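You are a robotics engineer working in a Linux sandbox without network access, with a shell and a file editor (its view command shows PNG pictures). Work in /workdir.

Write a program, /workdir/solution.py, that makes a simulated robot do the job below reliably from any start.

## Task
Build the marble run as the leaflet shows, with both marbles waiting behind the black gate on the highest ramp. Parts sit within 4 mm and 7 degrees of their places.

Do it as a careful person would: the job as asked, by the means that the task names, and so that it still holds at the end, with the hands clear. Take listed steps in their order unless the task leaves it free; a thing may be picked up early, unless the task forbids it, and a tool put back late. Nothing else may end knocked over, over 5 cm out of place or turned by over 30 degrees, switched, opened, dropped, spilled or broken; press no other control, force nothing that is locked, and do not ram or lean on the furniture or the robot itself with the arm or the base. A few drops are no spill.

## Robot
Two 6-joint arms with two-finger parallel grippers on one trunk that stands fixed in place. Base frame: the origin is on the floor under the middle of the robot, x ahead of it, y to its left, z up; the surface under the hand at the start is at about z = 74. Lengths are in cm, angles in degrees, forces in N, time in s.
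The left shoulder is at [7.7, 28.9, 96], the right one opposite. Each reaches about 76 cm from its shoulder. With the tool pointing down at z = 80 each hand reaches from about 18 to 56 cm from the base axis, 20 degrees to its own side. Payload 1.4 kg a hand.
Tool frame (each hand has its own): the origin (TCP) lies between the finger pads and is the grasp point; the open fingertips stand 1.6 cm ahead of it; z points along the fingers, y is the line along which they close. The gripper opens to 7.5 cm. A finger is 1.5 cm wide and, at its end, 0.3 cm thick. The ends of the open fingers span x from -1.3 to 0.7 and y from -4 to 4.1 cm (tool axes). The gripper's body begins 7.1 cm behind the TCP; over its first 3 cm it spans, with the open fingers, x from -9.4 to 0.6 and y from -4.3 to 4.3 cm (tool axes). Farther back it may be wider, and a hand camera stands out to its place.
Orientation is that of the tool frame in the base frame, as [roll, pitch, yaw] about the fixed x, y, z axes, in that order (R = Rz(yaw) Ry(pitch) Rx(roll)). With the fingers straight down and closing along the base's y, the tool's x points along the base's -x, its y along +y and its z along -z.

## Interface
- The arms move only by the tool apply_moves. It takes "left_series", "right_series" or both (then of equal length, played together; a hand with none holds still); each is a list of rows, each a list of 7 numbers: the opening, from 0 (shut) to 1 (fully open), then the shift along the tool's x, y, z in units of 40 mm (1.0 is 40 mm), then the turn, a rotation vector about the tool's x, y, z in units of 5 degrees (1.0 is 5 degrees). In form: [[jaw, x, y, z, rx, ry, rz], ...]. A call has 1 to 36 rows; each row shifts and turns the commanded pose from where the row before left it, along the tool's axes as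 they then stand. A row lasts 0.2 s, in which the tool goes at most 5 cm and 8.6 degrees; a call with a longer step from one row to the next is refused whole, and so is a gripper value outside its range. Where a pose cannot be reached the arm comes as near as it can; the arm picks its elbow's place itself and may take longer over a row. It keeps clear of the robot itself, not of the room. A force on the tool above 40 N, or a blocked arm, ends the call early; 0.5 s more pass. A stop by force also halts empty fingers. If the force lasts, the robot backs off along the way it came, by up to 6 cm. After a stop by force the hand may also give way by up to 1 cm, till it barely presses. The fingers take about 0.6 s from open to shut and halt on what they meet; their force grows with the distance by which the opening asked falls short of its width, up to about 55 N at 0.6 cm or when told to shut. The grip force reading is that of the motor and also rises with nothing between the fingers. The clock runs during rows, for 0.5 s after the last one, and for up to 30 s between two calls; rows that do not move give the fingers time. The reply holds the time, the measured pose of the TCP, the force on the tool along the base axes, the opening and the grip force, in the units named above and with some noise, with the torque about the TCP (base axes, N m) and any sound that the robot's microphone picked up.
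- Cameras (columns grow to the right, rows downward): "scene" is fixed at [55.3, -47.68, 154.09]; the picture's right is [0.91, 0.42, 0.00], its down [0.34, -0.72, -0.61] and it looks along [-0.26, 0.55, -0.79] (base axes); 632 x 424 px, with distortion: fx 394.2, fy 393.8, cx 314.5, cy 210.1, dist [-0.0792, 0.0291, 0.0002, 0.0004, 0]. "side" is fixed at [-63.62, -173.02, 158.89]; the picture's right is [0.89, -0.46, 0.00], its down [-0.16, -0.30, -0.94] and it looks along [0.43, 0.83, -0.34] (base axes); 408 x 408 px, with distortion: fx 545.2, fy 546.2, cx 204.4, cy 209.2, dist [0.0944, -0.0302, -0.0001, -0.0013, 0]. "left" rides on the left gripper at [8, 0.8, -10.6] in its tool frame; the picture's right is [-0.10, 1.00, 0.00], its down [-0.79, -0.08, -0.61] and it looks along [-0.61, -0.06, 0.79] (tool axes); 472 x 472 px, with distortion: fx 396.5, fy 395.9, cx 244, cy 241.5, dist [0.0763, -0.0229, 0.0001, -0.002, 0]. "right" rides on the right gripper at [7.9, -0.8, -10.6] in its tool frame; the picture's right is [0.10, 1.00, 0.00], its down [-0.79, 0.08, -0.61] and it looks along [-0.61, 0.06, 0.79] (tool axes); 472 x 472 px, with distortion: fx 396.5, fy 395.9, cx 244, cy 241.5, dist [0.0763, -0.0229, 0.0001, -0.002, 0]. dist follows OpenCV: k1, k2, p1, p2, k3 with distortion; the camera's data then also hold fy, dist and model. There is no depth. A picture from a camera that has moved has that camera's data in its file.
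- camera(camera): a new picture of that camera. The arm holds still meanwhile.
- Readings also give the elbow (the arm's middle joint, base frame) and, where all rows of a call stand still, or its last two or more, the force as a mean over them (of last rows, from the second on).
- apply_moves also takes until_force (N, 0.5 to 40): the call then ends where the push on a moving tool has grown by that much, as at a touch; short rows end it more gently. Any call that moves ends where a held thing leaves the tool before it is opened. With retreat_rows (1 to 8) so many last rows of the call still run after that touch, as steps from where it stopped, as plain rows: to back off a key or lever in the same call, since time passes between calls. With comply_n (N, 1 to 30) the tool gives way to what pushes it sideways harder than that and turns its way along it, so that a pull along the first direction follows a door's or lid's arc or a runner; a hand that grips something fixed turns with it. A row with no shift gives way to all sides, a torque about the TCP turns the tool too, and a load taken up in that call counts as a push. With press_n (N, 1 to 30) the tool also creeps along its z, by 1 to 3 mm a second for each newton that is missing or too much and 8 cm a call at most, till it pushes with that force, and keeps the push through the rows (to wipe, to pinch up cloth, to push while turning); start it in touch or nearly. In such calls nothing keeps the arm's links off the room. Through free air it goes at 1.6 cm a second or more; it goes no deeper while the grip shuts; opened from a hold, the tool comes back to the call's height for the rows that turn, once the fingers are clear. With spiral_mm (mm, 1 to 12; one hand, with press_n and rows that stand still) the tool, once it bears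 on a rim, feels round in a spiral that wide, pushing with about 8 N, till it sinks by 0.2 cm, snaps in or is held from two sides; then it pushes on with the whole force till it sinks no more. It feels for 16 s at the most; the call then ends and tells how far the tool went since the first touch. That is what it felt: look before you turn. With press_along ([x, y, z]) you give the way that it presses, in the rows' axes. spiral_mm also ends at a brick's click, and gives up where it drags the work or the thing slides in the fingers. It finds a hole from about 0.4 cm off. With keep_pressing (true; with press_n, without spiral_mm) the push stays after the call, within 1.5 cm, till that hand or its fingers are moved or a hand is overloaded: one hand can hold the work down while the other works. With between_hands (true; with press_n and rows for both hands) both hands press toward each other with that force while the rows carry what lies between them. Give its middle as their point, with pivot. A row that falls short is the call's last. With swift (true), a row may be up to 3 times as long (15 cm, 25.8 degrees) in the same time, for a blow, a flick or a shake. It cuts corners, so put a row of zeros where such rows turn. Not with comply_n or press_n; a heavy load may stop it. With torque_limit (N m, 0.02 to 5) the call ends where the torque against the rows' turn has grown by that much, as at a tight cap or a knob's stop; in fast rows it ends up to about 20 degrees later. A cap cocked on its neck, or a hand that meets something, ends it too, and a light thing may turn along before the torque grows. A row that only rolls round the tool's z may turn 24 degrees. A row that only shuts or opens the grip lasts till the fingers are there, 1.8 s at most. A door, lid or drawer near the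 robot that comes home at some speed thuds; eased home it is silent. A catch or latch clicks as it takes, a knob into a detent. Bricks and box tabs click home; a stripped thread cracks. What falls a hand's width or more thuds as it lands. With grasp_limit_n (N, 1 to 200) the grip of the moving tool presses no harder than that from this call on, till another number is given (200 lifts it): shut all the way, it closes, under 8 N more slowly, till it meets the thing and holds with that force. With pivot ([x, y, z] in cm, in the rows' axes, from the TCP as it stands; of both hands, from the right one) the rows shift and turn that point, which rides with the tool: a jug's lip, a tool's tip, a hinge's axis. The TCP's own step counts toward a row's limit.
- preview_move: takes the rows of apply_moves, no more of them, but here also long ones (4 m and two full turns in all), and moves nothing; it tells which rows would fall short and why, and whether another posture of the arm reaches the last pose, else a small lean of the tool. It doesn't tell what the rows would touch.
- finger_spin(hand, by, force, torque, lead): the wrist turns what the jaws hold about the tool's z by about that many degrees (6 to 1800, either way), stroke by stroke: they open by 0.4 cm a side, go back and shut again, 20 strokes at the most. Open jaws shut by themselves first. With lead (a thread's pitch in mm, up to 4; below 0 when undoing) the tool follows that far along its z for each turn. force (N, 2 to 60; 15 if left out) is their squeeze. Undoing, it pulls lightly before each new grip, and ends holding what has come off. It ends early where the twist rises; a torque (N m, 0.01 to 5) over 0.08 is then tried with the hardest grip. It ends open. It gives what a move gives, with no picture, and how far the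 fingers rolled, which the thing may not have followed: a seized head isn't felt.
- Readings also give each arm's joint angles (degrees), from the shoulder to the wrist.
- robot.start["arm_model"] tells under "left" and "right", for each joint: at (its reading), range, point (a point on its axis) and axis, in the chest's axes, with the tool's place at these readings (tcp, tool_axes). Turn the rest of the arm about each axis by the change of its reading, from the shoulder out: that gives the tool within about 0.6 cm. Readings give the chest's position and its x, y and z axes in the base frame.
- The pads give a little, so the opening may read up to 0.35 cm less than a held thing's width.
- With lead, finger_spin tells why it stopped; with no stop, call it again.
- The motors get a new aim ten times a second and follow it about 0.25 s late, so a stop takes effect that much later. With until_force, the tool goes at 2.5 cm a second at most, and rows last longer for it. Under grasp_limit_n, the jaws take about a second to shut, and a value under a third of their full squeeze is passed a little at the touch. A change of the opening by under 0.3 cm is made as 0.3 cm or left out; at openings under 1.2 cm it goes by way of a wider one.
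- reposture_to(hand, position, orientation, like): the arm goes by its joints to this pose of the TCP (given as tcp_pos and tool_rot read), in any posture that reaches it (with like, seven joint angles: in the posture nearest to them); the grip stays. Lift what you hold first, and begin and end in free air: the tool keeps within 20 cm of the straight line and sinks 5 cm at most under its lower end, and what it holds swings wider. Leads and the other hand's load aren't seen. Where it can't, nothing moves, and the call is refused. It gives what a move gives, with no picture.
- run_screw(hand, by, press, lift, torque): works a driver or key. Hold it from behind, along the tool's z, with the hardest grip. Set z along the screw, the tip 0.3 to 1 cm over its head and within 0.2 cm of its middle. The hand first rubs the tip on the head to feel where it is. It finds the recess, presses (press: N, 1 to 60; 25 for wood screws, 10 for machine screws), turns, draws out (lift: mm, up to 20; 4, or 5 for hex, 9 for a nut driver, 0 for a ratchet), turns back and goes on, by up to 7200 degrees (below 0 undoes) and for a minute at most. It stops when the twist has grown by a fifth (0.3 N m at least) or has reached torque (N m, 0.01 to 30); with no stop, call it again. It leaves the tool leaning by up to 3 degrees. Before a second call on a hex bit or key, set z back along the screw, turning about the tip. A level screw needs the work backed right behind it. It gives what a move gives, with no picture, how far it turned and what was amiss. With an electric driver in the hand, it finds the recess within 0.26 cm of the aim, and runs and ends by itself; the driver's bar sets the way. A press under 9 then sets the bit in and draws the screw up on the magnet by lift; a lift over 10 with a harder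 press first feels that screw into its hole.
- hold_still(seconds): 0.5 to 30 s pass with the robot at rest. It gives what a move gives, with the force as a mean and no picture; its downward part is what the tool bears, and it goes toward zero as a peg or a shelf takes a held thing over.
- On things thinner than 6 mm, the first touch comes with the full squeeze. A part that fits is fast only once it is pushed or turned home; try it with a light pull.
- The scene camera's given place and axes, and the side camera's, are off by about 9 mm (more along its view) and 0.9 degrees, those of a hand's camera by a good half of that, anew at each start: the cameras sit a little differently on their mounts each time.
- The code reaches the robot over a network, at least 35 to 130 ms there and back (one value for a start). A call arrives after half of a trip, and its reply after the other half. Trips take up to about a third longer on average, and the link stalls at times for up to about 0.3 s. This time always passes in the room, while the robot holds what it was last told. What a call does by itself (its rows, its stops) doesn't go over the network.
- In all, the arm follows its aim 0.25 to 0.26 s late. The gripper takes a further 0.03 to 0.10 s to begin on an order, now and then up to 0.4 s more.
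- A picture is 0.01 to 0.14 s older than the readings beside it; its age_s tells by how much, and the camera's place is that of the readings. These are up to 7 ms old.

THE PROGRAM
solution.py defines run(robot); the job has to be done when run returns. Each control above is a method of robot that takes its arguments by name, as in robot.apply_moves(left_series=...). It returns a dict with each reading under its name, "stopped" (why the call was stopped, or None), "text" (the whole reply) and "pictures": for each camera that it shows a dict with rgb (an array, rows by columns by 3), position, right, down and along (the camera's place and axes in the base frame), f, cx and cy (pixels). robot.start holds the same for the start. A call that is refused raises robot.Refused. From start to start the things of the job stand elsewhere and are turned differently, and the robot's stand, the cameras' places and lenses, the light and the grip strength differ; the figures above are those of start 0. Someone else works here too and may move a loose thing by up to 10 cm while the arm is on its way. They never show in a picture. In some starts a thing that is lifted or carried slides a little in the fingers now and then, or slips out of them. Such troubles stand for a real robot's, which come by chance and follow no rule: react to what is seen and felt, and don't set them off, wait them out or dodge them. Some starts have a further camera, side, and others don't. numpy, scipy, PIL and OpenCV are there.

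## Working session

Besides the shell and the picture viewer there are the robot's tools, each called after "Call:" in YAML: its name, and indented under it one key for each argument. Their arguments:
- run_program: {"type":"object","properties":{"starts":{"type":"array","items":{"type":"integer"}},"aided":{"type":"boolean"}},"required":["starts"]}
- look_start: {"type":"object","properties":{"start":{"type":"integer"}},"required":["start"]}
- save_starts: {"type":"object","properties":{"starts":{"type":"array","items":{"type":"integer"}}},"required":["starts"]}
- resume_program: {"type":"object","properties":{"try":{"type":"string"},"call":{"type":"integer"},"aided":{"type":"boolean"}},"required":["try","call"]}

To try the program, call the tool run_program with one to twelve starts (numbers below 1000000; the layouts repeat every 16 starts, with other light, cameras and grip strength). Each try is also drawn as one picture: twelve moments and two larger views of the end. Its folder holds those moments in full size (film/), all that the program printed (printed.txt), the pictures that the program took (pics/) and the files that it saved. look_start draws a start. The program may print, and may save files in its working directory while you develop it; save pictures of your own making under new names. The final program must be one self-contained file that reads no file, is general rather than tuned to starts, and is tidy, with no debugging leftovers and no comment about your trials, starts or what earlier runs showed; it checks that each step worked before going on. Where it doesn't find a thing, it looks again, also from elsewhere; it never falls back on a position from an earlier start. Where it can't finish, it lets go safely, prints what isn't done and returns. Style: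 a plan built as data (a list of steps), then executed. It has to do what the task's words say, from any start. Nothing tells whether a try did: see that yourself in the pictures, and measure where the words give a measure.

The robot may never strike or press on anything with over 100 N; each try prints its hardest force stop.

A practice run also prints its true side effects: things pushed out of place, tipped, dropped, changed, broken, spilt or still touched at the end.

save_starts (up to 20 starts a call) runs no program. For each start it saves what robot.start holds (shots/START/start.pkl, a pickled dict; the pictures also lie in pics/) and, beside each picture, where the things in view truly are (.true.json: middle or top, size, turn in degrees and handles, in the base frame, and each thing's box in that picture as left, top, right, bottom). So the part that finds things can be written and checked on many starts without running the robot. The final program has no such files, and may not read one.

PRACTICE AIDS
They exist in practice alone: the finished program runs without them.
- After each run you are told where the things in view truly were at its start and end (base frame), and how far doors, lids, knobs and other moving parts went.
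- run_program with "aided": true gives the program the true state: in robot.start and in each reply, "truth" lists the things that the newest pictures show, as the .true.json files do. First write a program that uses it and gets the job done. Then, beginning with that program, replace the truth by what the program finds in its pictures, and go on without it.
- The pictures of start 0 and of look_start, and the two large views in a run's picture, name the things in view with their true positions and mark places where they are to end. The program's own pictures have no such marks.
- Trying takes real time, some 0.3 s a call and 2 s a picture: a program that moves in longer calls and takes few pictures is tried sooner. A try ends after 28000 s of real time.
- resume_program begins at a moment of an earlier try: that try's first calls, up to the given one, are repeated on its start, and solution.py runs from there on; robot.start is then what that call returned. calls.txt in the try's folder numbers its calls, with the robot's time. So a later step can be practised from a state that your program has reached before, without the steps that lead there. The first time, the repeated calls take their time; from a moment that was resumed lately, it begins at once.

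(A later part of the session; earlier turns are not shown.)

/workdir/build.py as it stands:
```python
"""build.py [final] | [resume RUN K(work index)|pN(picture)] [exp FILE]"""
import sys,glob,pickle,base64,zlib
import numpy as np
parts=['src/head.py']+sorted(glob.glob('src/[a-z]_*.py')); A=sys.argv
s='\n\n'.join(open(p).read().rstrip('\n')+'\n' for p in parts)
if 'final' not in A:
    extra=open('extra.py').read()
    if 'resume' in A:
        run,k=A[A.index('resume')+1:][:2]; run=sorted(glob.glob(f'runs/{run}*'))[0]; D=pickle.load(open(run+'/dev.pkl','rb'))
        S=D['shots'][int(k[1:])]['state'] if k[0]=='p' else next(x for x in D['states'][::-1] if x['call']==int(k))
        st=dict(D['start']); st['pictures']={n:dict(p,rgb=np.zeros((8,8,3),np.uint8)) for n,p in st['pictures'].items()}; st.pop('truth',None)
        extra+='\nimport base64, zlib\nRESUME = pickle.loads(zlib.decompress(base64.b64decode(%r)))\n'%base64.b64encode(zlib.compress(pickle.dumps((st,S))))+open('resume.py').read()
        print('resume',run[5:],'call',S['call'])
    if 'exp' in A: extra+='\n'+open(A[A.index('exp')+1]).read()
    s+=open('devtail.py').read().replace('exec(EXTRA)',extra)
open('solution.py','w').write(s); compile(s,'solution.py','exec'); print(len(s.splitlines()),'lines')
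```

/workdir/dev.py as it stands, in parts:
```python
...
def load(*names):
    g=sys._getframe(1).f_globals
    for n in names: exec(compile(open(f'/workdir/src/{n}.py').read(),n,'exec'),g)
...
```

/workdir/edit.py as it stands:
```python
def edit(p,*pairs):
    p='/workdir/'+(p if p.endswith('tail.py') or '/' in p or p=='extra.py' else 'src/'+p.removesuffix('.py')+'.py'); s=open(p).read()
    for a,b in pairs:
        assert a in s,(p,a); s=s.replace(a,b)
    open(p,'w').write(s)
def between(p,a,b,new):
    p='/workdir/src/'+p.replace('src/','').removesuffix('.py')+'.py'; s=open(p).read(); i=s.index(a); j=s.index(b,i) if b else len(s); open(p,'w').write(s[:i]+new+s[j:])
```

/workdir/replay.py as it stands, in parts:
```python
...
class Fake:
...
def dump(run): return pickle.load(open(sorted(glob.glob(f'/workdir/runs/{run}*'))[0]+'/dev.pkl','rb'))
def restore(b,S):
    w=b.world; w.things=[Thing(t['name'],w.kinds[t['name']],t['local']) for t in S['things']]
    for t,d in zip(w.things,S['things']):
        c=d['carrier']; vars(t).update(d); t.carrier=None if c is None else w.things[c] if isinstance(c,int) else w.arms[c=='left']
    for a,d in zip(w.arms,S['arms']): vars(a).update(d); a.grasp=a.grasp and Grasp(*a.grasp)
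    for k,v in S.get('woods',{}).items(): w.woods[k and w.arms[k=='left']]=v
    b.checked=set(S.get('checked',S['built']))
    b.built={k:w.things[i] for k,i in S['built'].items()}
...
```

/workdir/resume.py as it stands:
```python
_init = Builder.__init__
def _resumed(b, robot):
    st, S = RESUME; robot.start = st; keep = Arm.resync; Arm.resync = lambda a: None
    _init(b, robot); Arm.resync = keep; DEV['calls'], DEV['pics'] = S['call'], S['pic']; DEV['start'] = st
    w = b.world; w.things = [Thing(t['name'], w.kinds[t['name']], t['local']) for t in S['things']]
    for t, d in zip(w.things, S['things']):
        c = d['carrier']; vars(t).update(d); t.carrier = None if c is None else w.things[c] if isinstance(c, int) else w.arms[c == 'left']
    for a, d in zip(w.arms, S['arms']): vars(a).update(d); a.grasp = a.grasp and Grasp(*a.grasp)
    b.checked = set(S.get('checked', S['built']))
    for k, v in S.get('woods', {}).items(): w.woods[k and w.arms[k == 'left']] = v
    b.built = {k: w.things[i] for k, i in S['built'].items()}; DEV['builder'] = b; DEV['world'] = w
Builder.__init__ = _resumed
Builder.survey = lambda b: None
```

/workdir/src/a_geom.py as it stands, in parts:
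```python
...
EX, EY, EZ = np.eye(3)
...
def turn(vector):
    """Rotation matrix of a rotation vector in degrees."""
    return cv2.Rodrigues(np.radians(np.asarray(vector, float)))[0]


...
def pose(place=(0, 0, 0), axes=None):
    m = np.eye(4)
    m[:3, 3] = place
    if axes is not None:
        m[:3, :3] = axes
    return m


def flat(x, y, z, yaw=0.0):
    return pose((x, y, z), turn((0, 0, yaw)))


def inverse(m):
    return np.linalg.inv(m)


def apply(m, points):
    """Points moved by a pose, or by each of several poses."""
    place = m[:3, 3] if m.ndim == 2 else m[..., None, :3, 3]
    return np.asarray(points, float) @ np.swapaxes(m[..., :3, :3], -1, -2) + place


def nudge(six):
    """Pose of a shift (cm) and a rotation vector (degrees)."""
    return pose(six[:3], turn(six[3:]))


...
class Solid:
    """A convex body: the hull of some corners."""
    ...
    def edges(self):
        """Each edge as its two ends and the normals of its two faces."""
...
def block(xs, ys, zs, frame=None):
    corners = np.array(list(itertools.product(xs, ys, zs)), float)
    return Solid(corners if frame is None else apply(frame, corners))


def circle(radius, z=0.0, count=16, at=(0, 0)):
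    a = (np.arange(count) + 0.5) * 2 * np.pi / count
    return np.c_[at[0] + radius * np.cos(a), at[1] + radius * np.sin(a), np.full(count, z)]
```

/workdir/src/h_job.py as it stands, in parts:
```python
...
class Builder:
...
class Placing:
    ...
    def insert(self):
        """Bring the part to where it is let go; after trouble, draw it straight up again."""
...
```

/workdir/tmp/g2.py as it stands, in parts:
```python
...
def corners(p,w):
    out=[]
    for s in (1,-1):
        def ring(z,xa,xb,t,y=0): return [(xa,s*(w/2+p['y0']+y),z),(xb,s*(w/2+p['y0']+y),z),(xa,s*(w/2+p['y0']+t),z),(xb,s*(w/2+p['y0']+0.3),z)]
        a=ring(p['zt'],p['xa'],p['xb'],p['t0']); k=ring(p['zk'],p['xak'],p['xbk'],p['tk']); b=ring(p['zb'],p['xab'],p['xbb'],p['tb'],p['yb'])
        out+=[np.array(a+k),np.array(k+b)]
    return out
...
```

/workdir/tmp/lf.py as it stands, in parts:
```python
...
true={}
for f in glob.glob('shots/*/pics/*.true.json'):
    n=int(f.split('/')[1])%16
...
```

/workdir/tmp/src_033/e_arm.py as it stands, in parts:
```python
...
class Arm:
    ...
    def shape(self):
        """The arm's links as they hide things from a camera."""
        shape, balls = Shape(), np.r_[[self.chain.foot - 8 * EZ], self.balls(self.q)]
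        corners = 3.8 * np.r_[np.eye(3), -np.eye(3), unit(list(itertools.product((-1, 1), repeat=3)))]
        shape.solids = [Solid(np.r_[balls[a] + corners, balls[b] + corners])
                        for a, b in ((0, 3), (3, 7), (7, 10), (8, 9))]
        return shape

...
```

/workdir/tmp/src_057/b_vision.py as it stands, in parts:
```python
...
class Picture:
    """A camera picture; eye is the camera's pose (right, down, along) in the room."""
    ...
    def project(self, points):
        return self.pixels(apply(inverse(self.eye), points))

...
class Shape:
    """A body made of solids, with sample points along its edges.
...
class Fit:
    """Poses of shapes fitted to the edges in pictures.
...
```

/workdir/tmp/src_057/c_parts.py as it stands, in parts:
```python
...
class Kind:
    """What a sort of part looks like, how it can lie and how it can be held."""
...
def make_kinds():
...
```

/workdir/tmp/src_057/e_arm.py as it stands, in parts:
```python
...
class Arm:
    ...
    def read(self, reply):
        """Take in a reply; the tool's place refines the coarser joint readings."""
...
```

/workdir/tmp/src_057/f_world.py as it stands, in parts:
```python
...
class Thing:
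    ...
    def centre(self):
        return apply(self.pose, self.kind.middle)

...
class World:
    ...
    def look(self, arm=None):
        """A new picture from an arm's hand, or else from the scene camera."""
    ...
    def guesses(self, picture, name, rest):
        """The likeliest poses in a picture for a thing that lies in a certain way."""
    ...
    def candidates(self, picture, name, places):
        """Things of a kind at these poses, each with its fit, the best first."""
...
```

View /workdir/tmp/m.png

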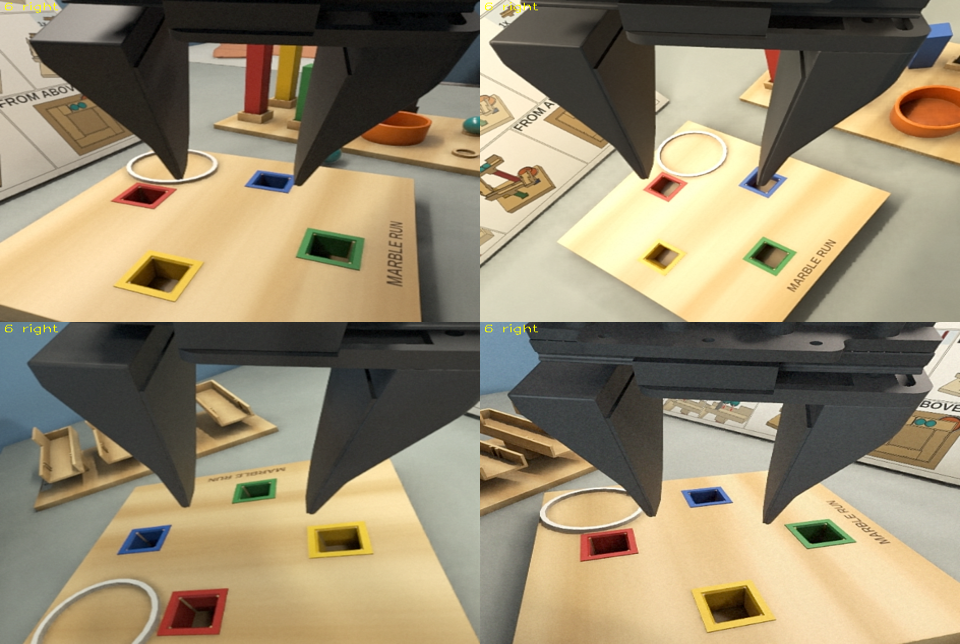

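```bash
cd /workdir && python3 - <<'EOF'
import glob,json,numpy as np,sys,pickle,cv2
sys.path.insert(0,'tmp'); import final_057 as S
true={}
for f in sorted(glob.glob('shots/*/pics/*.true.json')):
    n=int(f.split('/')[1])%16
    for t in json.load(open(f))['things']:
        if 'leaflet' in t['name']: true[n]=t
for n in (0,1,10,15): print(n,true[n])
K=S.make_kinds()['leaflet']; print(K.box.corners.min(0),K.box.corners.max(0),K.middle)
out=[]
for r in ('053_start223','056_start256','055_start250','053_start193'):
    D=pickle.load(open(f'runs/{r}/dev.pkl','rb')); s=D['shots'][7]; d=dict(s['data']); d['rgb']=cv2.imdecode(d['rgb'],1)
    P=S.Picture(d); P.eye=s['eye']; t=true[int(r.split('start')[1])%16]
    M=S.flat(*t['centre'],t['yaw'])@S.pose(-K.middle)
    im=np.ascontiguousarray(d['rgb'][...,::-1])
    for a,b,_,_ in K.solids[1].edges():
        pts=P.project(S.apply(M,np.linspace(a,b,25)))
        for p in pts: cv2.circle(im,tuple(int(round(v)) for v in p),1,(0,0,255),-1)
    out.append(im)
h=min(o.shape[0] for o in out); w=min(o.shape[1] for o in out); print([o.shape for o in out])
out=[cv2.resize(o,(560,int(560*o.shape[0]/o.shape[1]))) for o in out]; h=max(o.shape[0] for o in out)
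out=[np.pad(o,((0,h-o.shape[0]),(0,0),(0,0))) for o in out]
cv2.imwrite('tmp/m.png',np.vstack([np.hstack(out[:2]),np.hstack(out[2:])]))
EOF
```

```text
0 {'name': 'marble run leaflet', 'centre': [66.9, 4.3, 87.3], 'size': [42.0, 19.3, 26.5], 'yaw': -95.0, 'tilt': 0, 'foot_top_z': [74.0, 100.5], 'box': [287, 138, 381, 270]}
1 {'name': 'marble run leaflet', 'centre': [72.4, 7.3, 87.3], 'size': [42.0, 19.3, 26.5], 'yaw': -105.0, 'tilt': 0, 'foot_top_z': [74.0, 100.5], 'box': [206, 125, 316, 237]}
10 {'name': 'marble run leaflet', 'centre': [68.2, -8.1, 87.3], 'size': [42.0, 19.3, 26.5], 'yaw': -101.0, 'tilt': 0, 'foot_top_z': [74.0, 100.5], 'box': [233, 168, 317, 251]}
15 {'name': 'marble run leaflet', 'centre': [72.1, 2.1, 87.3], 'size': [42.0, 19.3, 26.5], 'yaw': -89.0, 'tilt': 0, 'foot_top_z': [74.0, 100.5], 'box': [129, 22, 314, 160]}
[-21.           0.          -0.09017551] [21.         19.3        26.50979881] [ 0.          9.65       13.20981165]
[(424, 632, 3), (424, 632, 3), (424, 632, 3), (424, 632, 3)]
```

View /workdir/tmp/m.png

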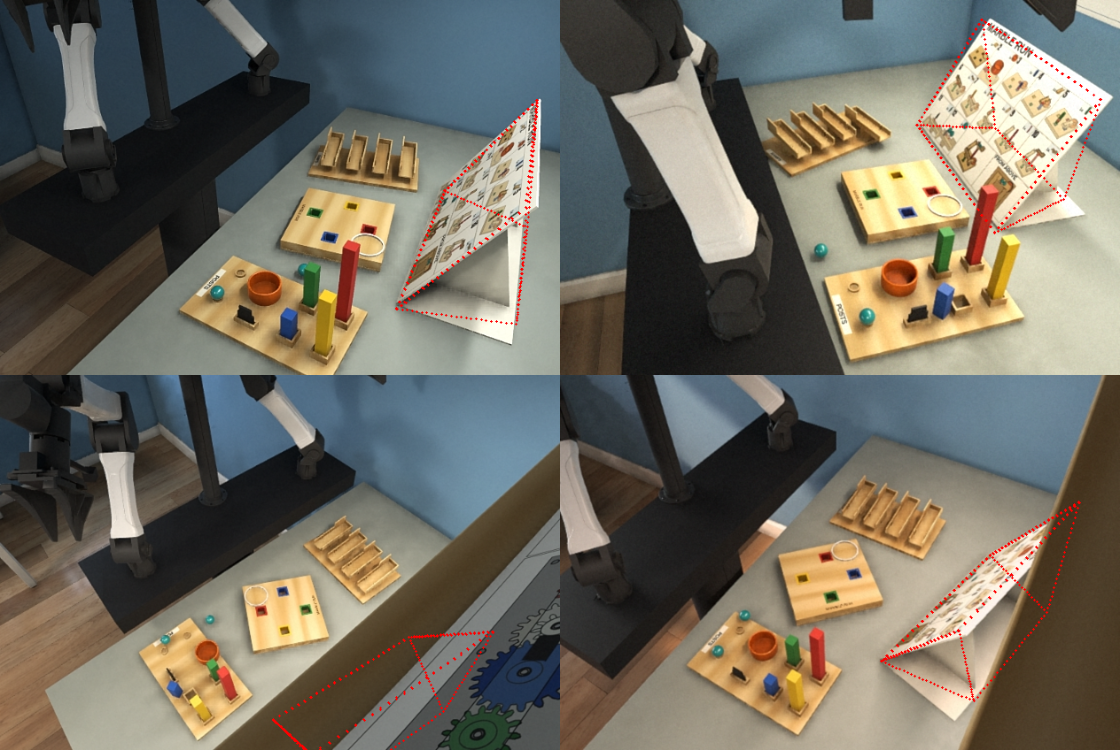

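```bash
cd /workdir && cat > tmp/lf3.py <<'EOF'
import glob,json,numpy as np,sys,pickle,cv2,os,math
sys.path.insert(0,'tmp'); import final_057 as S
np.set_printoptions(precision=2,suppress=True,linewidth=170)
true={}
for f in sorted(glob.glob('shots/*/pics/*.true.json')):
    n=int(f.split('/')[1])%16
    for t in json.load(open(f))['things']:
        if 'leaflet' in t['name']: true[n]=t
if not os.path.exists('tmp/scenes.pkl'):
    out={}
    for d in sorted(glob.glob('runs/05[3-8]_start*/dev.pkl')):
        D=pickle.load(open(d,'rb')); n=[n for n in sorted(D['shots']) if any(f['names']==['leaflet'] for f in D['shots'][n]['fits'])][-1]
        s=D['shots'][n]; out[d.split('/')[1]]=dict(data=s['data'],eye=s['eye'],state=s['state'],start={k:v for k,v in D['start'].items()})
    pickle.dump(out,open('tmp/scenes.pkl','wb'))
SC=pickle.load(open('tmp/scenes.pkl','rb'))
def pic(r):
    d=dict(SC[r]['data']); d['rgb']=cv2.imdecode(d['rgb'],1); P=S.Picture(d); P.eye=SC[r]['eye']; return P
if __name__=='__main__':
  R=['053_start223','056_start256','058_start15344','058_start768303','056_start267','054_start233','056_start268','053_start202','054_start237','055_start247']
  for lean,h,w in [(26.8,26.5,21),(28.5,26.5,21),(30,26.5,21),(31.5,26.5,21),(33,26.5,21),(30,26.0,21),(30,26.5,20.7)]:
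    sheet=S.block((-w,w),(0,0.2),(0,h/math.cos(math.radians(lean))),S.pose(axes=S.turn((-lean,0,0)))); sh=S.Shape([sheet],'white',1.2); ms=[];xs=[]
    for r in R:
        P=pic(r); t=true[int(r.split('start')[1])%16]; M=S.flat(*t['centre'][:2],74,t['yaw'])@S.pose((0,-9.65,0))
        f=S.Fit([(P,sh,[])],lambda x:[S.inverse(P.eye)@M@S.nudge(x)],(0.6,0.6,0.3,0.3,0.3,1),600); ms.append(f.match); xs.append(f.x)
    print(lean,h,w,np.array(ms),'%.2f'%np.mean(ms),np.mean(xs,0))
EOF
python3 tmp/lf3.py
```

```text
26.8 26.5 21 [0.29 0.33 0.22 0.21 0.26 0.38 0.38 0.3  0.37 0.4 ] 0.32 [-0.17  0.81  0.27 -0.19  0.13 -0.02]
28.5 26.5 21 [0.31 0.3  0.25 0.38 0.31 0.4  0.46 0.37 0.45 0.44] 0.37 [-0.13  0.04  0.27 -0.28  0.17  0.17]
30 26.5 21 [0.37 0.29 0.41 0.42 0.3  0.43 0.44 0.28 0.44 0.46] 0.39 [-0.24 -0.2   0.1   0.03  0.1   0.34]
31.5 26.5 21 [0.35 0.26 0.35 0.38 0.29 0.38 0.41 0.24 0.43 0.32] 0.34 [-0.05 -0.86 -0.13  0.39  0.    0.54]
33 26.5 21 [0.07 0.2  0.3  0.1  0.21 0.19 0.35 0.18 0.26 0.29] 0.22 [-0.36 -0.83 -0.09  0.2  -0.11  0.54]
30 26.0 21 [0.35 0.32 0.41 0.41 0.31 0.41 0.47 0.28 0.48 0.44] 0.39 [-0.32  0.02  0.5  -0.02  0.1   0.44]
30 26.5 20.7 [0.35 0.29 0.4  0.41 0.31 0.41 0.44 0.28 0.44 0.44] 0.38 [-0.04 -0.07 -0.02  0.01  0.09  0.34]
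```

```bash
cd /workdir && cat replay.py | head -50; sed -n '/^class Fit/,/^class Sweep/p' src/b_vision.py | sed -n '1,200p' | grep -n "proof\|breadth\|self.match\|self.share\|self.score" 
```

```text
from dev import *
load('head','a_geom','b_vision','c_parts','d_chain','e_arm','f_world','g_plan','h_job')
class Fake:
    class Refused(Exception): pass
    def __init__(s,start): s.start=start
    def reposture_to(s,**k): raise s.Refused
    def preview_move(s,**k): return {'text':'every row is in reach'}
def dump(run): return pickle.load(open(sorted(glob.glob(f'/workdir/runs/{run}*'))[0]+'/dev.pkl','rb'))
def restore(b,S):
    w=b.world; w.things=[Thing(t['name'],w.kinds[t['name']],t['local']) for t in S['things']]
    for t,d in zip(w.things,S['things']):
        c=d['carrier']; vars(t).update(d); t.carrier=None if c is None else w.things[c] if isinstance(c,int) else w.arms[c=='left']
    for a,d in zip(w.arms,S['arms']): vars(a).update(d); a.grasp=a.grasp and Grasp(*a.grasp)
    for k,v in S.get('woods',{}).items(): w.woods[k and w.arms[k=='left']]=v
    b.checked=set(S.get('checked',S['built']))
    b.built={k:w.things[i] for k,i in S['built'].items()}
def state(run,k=-1,pic=None):
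    """builder at k-th work() (or at picture pic, with that picture)"""
    D=dump(run) if isinstance(run,str) else run; b=Builder(Fake(D['start']))
    if pic is None: restore(b,D['states'][k]); return b
    S=D['shots'][pic]; restore(b,S['state']); d=dict(S['data']); d['rgb']=cv2.imdecode(d['rgb'],1)
    b.world.robot.camera=lambda camera: {'pictures':{camera:d}}
    return b,b.world.look(S['arm'] and b.world.arms[S['arm']=='left'])
def nearest(w,arm,q,opening,load=(),skip=()):
    """what is closest, for one posture"""
    balls,(dots,radii)=arm.balls(q[None]),hand_dots(opening); dots=apply(arm.tool(q[None]),np.r_[dots,np.reshape(load,(-1,3))]); radii=np.r_[radii,np.zeros(len(load))]; out=[]
    for t in w.things:
        if t.carrier is not arm and t not in skip:
            o=[x for x in w.things if x is not t]; out+=[(round(w.distances(dots,radii,o)[0],1),t.name+' hand'),(round(w.distances(balls,BALL_RADII,o)[0],1),t.name+' arm')]
    out.append((round(float((dots[0,:,2]-radii).min()-TABLE),1),'table'))
    out.append((round(min((s.distance(np.r_[dots[0],balls[0]])-np.r_[radii,BALL_RADII]-.5).min() for s in STAND),1),'stand'))
    return [(float(a),b) for a,b in sorted(out)[:3]], round(float(w.clearance(arm,q[None],opening,skip,load,w.other(arm).q)[0]),1)
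def why(b,arm,thing,site,top=4):
    w=b.world; place,rise,watch=site; rows=[]
    for away in (withdrawn,raised):
      for i,g in enumerate(thing.kind.grasps):
        tools=place@np.array([s@g.tool for s in thing.kind.same])
        qs,room=arm.joints_for(np.stack([tools,away(tools,3),away(tools,LOOK_BACK),raised(tools,rise/2),raised(tools,rise)],axis=1))
        for k in range(len(tools)):
            if room[k].min()>-3:
                gaps=w.clearance(arm,qs[k],g.opening,[thing])
                rows.append((min(gaps.min()-0.2,(room[k].min()-2.5)/3),away.__name__,i,g.width,tools[k][:3,2].round(2),room[k].round(1),gaps.round(1),qs[k][gaps.argmin()],g.opening))
    rows.sort(key=lambda r:-r[0])
    for r in rows[:top]: print('    ',arm.name,*r[1:-2],nearest(w,arm,r[-2],r[-1],skip=[thing])[0][:2])
def site_of(b,step):
    seat=b.seat(step); return Site(seat, step.depth + 3, apply(seat, step.foot) + (step.depth + 0.3) * EZ)
def at_call(D,call): return state(D,k=max(i for i,s in enumerate(D['states']) if s['call']==call))
12:        self.match, self.count, self.share, self.score = 0.0, 0, 0.0, 0.0
101:        self.match, self.count = np.average(near, weights=self.weights), len(near)
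102:        self.score = float(self.weights @ (near - 0.25))
103:        self.share = self.count / max(1, sum(o.whole.sum() for o in self.outlines))
110:    def proof(self):
117:        return min(self.match, 1.55 * (weights @ self.hits[0]) / (weights.sum() + 1))
120:    def breadth(self):
```

```bash
cd /workdir && cat > tmp/lf4.py <<'EOF'
import sys; sys.path.insert(0,'/workdir')
from replay import *
import json,math
true={}
for f in sorted(glob.glob('shots/*/pics/*.true.json')):
    n=int(f.split('/')[1])%16
    for t in json.load(open(f))['things']:
        if 'leaflet' in t['name']: true[n]=(np.array(t['centre'][:2]),t['yaw'])
for n,v in {2:(75.0,-3.8,-83),3:(84.3,4.5,-96),6:(77,-11,-98),14:(79.3,5.8,-77)}.items(): true.setdefault(n,(np.array(v[:2]),v[2]))
SC=pickle.load(open('tmp/scenes.pkl','rb'))
def kind(tint,thick,step):
    sheet=block((-21,21),(0,thick),(0,30.3),pose(axes=turn((-30,0,0))))
    sh=Shape([sheet],tint,1.2)
    return Kind(sh,step=step,solids=[sheet,Solid(np.r_[sheet.corners,[(-21,19.3,0),(21,19.3,0)]])])
V={'w':kind('white',0.2,1.5),'p':kind('',0.2,1.5),'w1':kind('white',0.2,1.0),'p1':kind('',0.2,1.0)}
b=None
for r,s in SC.items():
    if b is None: b=Builder(Fake(s['start']))
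    restore(b,s['state']); d=dict(s['data']); d['rgb']=cv2.imdecode(d['rgb'],1); w=b.world
    w.robot.camera=lambda camera:{'pictures':{camera:d}}
    P=w.look(); P.eye=s['eye']; t=true.get(int(r.split('start')[1])%16); out=[]
    for k,K in V.items():
        w.kinds['leaflet']=K; w.things=[x for x in w.things if x.name=='base']; P.guesses={}
        C=w.candidates(P,'leaflet',list(w.guesses(P,'leaflet',K.rests[0])))
        C=[c for c in C if c[1].share>0.45]
        if not C: out.append('none'.ljust(16)); continue
        th,f=max(C,key=lambda c:(c[1].match-0.12)*c[1].share)
        out.append('%s %4.1f %.2f/%.1f'%(k,np.linalg.norm(th.centre[:2]-t[0]) if t else -1,f.match,f.share))
    print(r.ljust(16),' | '.join(out),flush=True)
EOF
timeout 560 python3 tmp/lf4.py
```

```text
053_start192     w  1.5 0.36/1.0 | p  1.5 0.63/1.0 | w1  1.5 0.36/1.0 | p1  1.5 0.63/1.0
053_start193     w  0.5 0.26/1.0 | p  0.5 0.50/1.0 | w1  0.5 0.26/1.0 | p1  0.5 0.50/1.0
053_start194     w  0.2 0.41/1.0 | p  0.2 0.79/1.0 | w1  0.2 0.41/1.0 | p1  0.2 0.79/1.0
053_start195     w  0.1 0.46/1.0 | p  0.1 0.90/1.0 | w1  0.1 0.46/1.0 | p1  0.1 0.90/1.0
053_start199     w  0.7 0.37/1.0 | p  1.6 0.70/1.0 | w1  0.6 0.37/1.0 | p1  0.8 0.72/1.0
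053_start200     w  0.5 0.39/1.0 | p  0.5 0.75/1.0 | w1  0.5 0.39/1.0 | p1  0.5 0.75/1.0
053_start202     w 22.0 0.20/0.9 | p  1.3 0.83/0.9 | w1  1.2 0.32/0.9 | p1  1.2 0.83/0.9
053_start207     w  1.0 0.43/1.0 | p  1.1 0.82/1.0 | w1  1.0 0.43/1.0 | p1  1.1 0.82/1.0
053_start223     w  1.5 0.36/1.0 | p  1.6 0.63/1.0 | w1  1.5 0.36/1.0 | p1  1.7 0.63/1.0
054_start227     w  1.3 0.36/0.8 | p  1.3 0.66/0.8 | w1  1.1 0.35/0.8 | p1  1.3 0.66/0.8
054_start228     w  2.9 0.26/1.0 | p  1.1 0.68/1.0 | w1  1.0 0.35/1.0 | p1  1.1 0.68/1.0
054_start229     w -1.0 0.21/0.5 | p -1.0 0.31/0.6 | w1 -1.0 0.22/0.5 | p1 -1.0 0.31/0.6
054_start230     w  0.1 0.37/1.0 | p  0.1 0.67/1.0 | w1  0.1 0.37/1.0 | p1  0.1 0.67/1.0
054_start233     w  0.9 0.40/1.0 | p  1.0 0.77/1.0 | w1  0.9 0.40/1.0 | p1  1.0 0.77/1.0
054_start235     w  0.8 0.44/1.0 | p  0.8 0.84/1.0 | w1  0.8 0.44/1.0 | p1  0.8 0.84/1.0
054_start236     w  1.1 0.46/1.0 | p  1.2 0.85/1.0 | w1  1.1 0.46/1.0 | p1  1.2 0.85/1.0
054_start237     w  0.2 0.46/1.0 | p  0.3 0.88/1.0 | w1  0.2 0.46/1.0 | p1  0.3 0.88/1.0
054_start238     w  0.9 0.45/1.0 | p  0.9 0.85/1.0 | w1  0.9 0.45/1.0 | p1  0.9 0.85/1.0
055_start229     w -1.0 0.20/0.7 | p -1.0 0.35/1.0 | w1 -1.0 0.23/0.5 | p1 -1.0 0.34/1.0
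055_start240     w  8.0 0.32/1.0 | p  1.0 0.72/1.0 | w1  1.0 0.36/1.0 | p1  1.0 0.72/1.0
055_start241     w 18.1 0.24/1.0 | p  0.5 0.61/1.0 | w1  0.5 0.32/1.0 | p1  0.5 0.62/1.0
055_start242     w  1.1 0.38/1.0 | p  1.1 0.69/1.0 | w1  1.1 0.38/1.0 | p1  1.1 0.69/1.0
055_start245     w -1.0 0.47/1.0 | p -1.0 0.91/1.0 | w1 -1.0 0.47/1.0 | p1 -1.0 0.91/1.0
055_start247     w  1.3 0.42/1.0 | p  1.2 0.76/1.0 | w1  1.3 0.43/1.0 | p1  1.2 0.76/1.0
055_start248     w  0.5 0.43/1.0 | p  0.6 0.80/1.0 | w1  0.5 0.43/1.0 | p1  0.6 0.80/1.0
055_start250     w 25.6 0.25/1.0 | p 23.3 0.36/1.0 | w1 23.2 0.25/1.0 | p1 32.4 0.37/1.0
055_start255     w  2.3 0.41/1.0 | p  2.4 0.75/1.0 | w1  2.3 0.41/1.0 | p1  2.4 0.75/1.0
056_start256     w  1.7 0.31/1.0 | p  1.7 0.85/1.0 | w1  1.7 0.31/1.0 | p1  1.7 0.85/1.0
056_start257     w  0.6 0.39/1.0 | p  0.7 0.69/1.0 | w1  0.6 0.39/1.0 | p1  0.7 0.69/1.0
056_start259     w  1.4 0.42/1.0 | p  1.4 0.77/1.0 | w1  1.4 0.42/1.0 | p1  1.4 0.77/1.0
056_start261     w -1.0 0.11/0.9 | p -1.0 0.27/1.0 | w1 -1.0 0.09/1.0 | p1 -1.0 0.27/1.0
056_start264     w  0.6 0.37/1.0 | p  0.7 0.71/1.0 | w1  0.6 0.37/1.0 | p1  0.7 0.71/1.0
056_start265     w  0.5 0.30/1.0 | p  0.5 0.76/1.0 | w1  0.6 0.30/1.0 | p1  0.9 0.77/1.0
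056_start267     w  0.7 0.35/0.9 | p  0.6 0.80/0.9 | w1  0.7 0.36/0.9 | p1  0.6 0.79/0.9
056_start268     w  0.9 0.45/1.0 | p  1.0 0.86/1.0 | w1  0.9 0.45/1.0 | p1  1.0 0.86/1.0
056_start270     w  0.3 0.44/1.0 | p  0.5 0.84/1.0 | w1  0.3 0.44/1.0 | p1  0.5 0.84/1.0
058_start108513  w  3.9 0.27/1.0 | p  1.4 0.71/0.9 | w1  1.4 0.38/0.9 | p1  1.4 0.71/0.9
058_start15344   w  1.1 0.41/1.0 | p  1.1 0.76/1.0 | w1  1.1 0.41/1.0 | p1  1.1 0.76/1.0
058_start260148  w  0.7 0.48/1.0 | p  0.7 0.93/1.0 | w1  0.7 0.48/1.0 | p1  0.7 0.93/1.0
058_start263047  w  0.8 0.44/1.0 | p  0.8 0.85/1.0 | w1  0.8 0.44/1.0 | p1  0.8 0.85/1.0
058_start400861  w  0.5 0.36/0.9 | p  0.4 0.73/0.9 | w1  0.5 0.36/0.9 | p1  0.4 0.73/0.9
058_start493442  w  0.5 0.43/1.0 | p  0.5 0.83/1.0 | w1  0.5 0.43/1.0 | p1  0.5 0.83/1.0
058_start571769  w  1.2 0.43/0.9 | p  1.2 0.85/0.9 | w1  1.2 0.43/0.9 | p1  1.2 0.85/0.9
058_start603414  w  0.7 0.39/1.0 | p  0.4 0.75/1.0 | w1  0.7 0.39/1.0 | p1  0.4 0.75/1.0
058_start768303  w  1.1 0.41/1.0 | p  1.2 0.76/1.0 | w1  1.2 0.41/1.0 | p1  1.2 0.76/1.0
058_start912227  w  1.5 0.47/1.0 | p  1.5 0.91/1.0 | w1  1.5 0.47/1.0 | p1  1.5 0.91/1.0
```

```bash
cd /workdir && cat > tmp/e60.py <<'EOF'
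from edit import edit, between
edit('c_parts', ("""    sheet = block((-21, 21), (0, 0.2), (0, 29.7), pose(axes=turn((-26.8, 0, 0))))
    return Kind(Shape([sheet], 'white', 1.2), step=1.5,
                solids=[sheet, Solid(np.r_[sheet.corners, [(-15, 19.3, 0), (15, 19.3, 0)]])])
""", """    sheet = block((-21, 21), (0, 0.2), (0, 30.3), pose(axes=turn(-30 * EX)))
    return Kind(Shape([sheet], step=1.2), step=1.5,
                solids=[sheet, Solid(np.r_[sheet.corners, [(-21, 19.3, 0), (21, 19.3, 0)]])])
"""))
edit('f_world', ("'leaflet': 0.25", "'leaflet': 0.72"))
EOF
python3 -c "exec(open('tmp/e60.py').read())"; grep -n "'white'" src/*.py | cut -c1-130; python3 build.py; rm -rf tmp/src_059; cp -r src tmp/src_059
```

```text
src/b_vision.py:31:    if name == 'white':
src/b_vision.py:245:        self.plain = np.isin(self.tints, ('', 'wood', 'white'))
src/b_vision.py:247:        self.brighter[self.rim & (self.tints == 'white')] = -1
src/c_parts.py:175:        shape.add_circle(radius, 0.42, 1, out, Shape.OUTER, 'white', RING)
3037 lines
```

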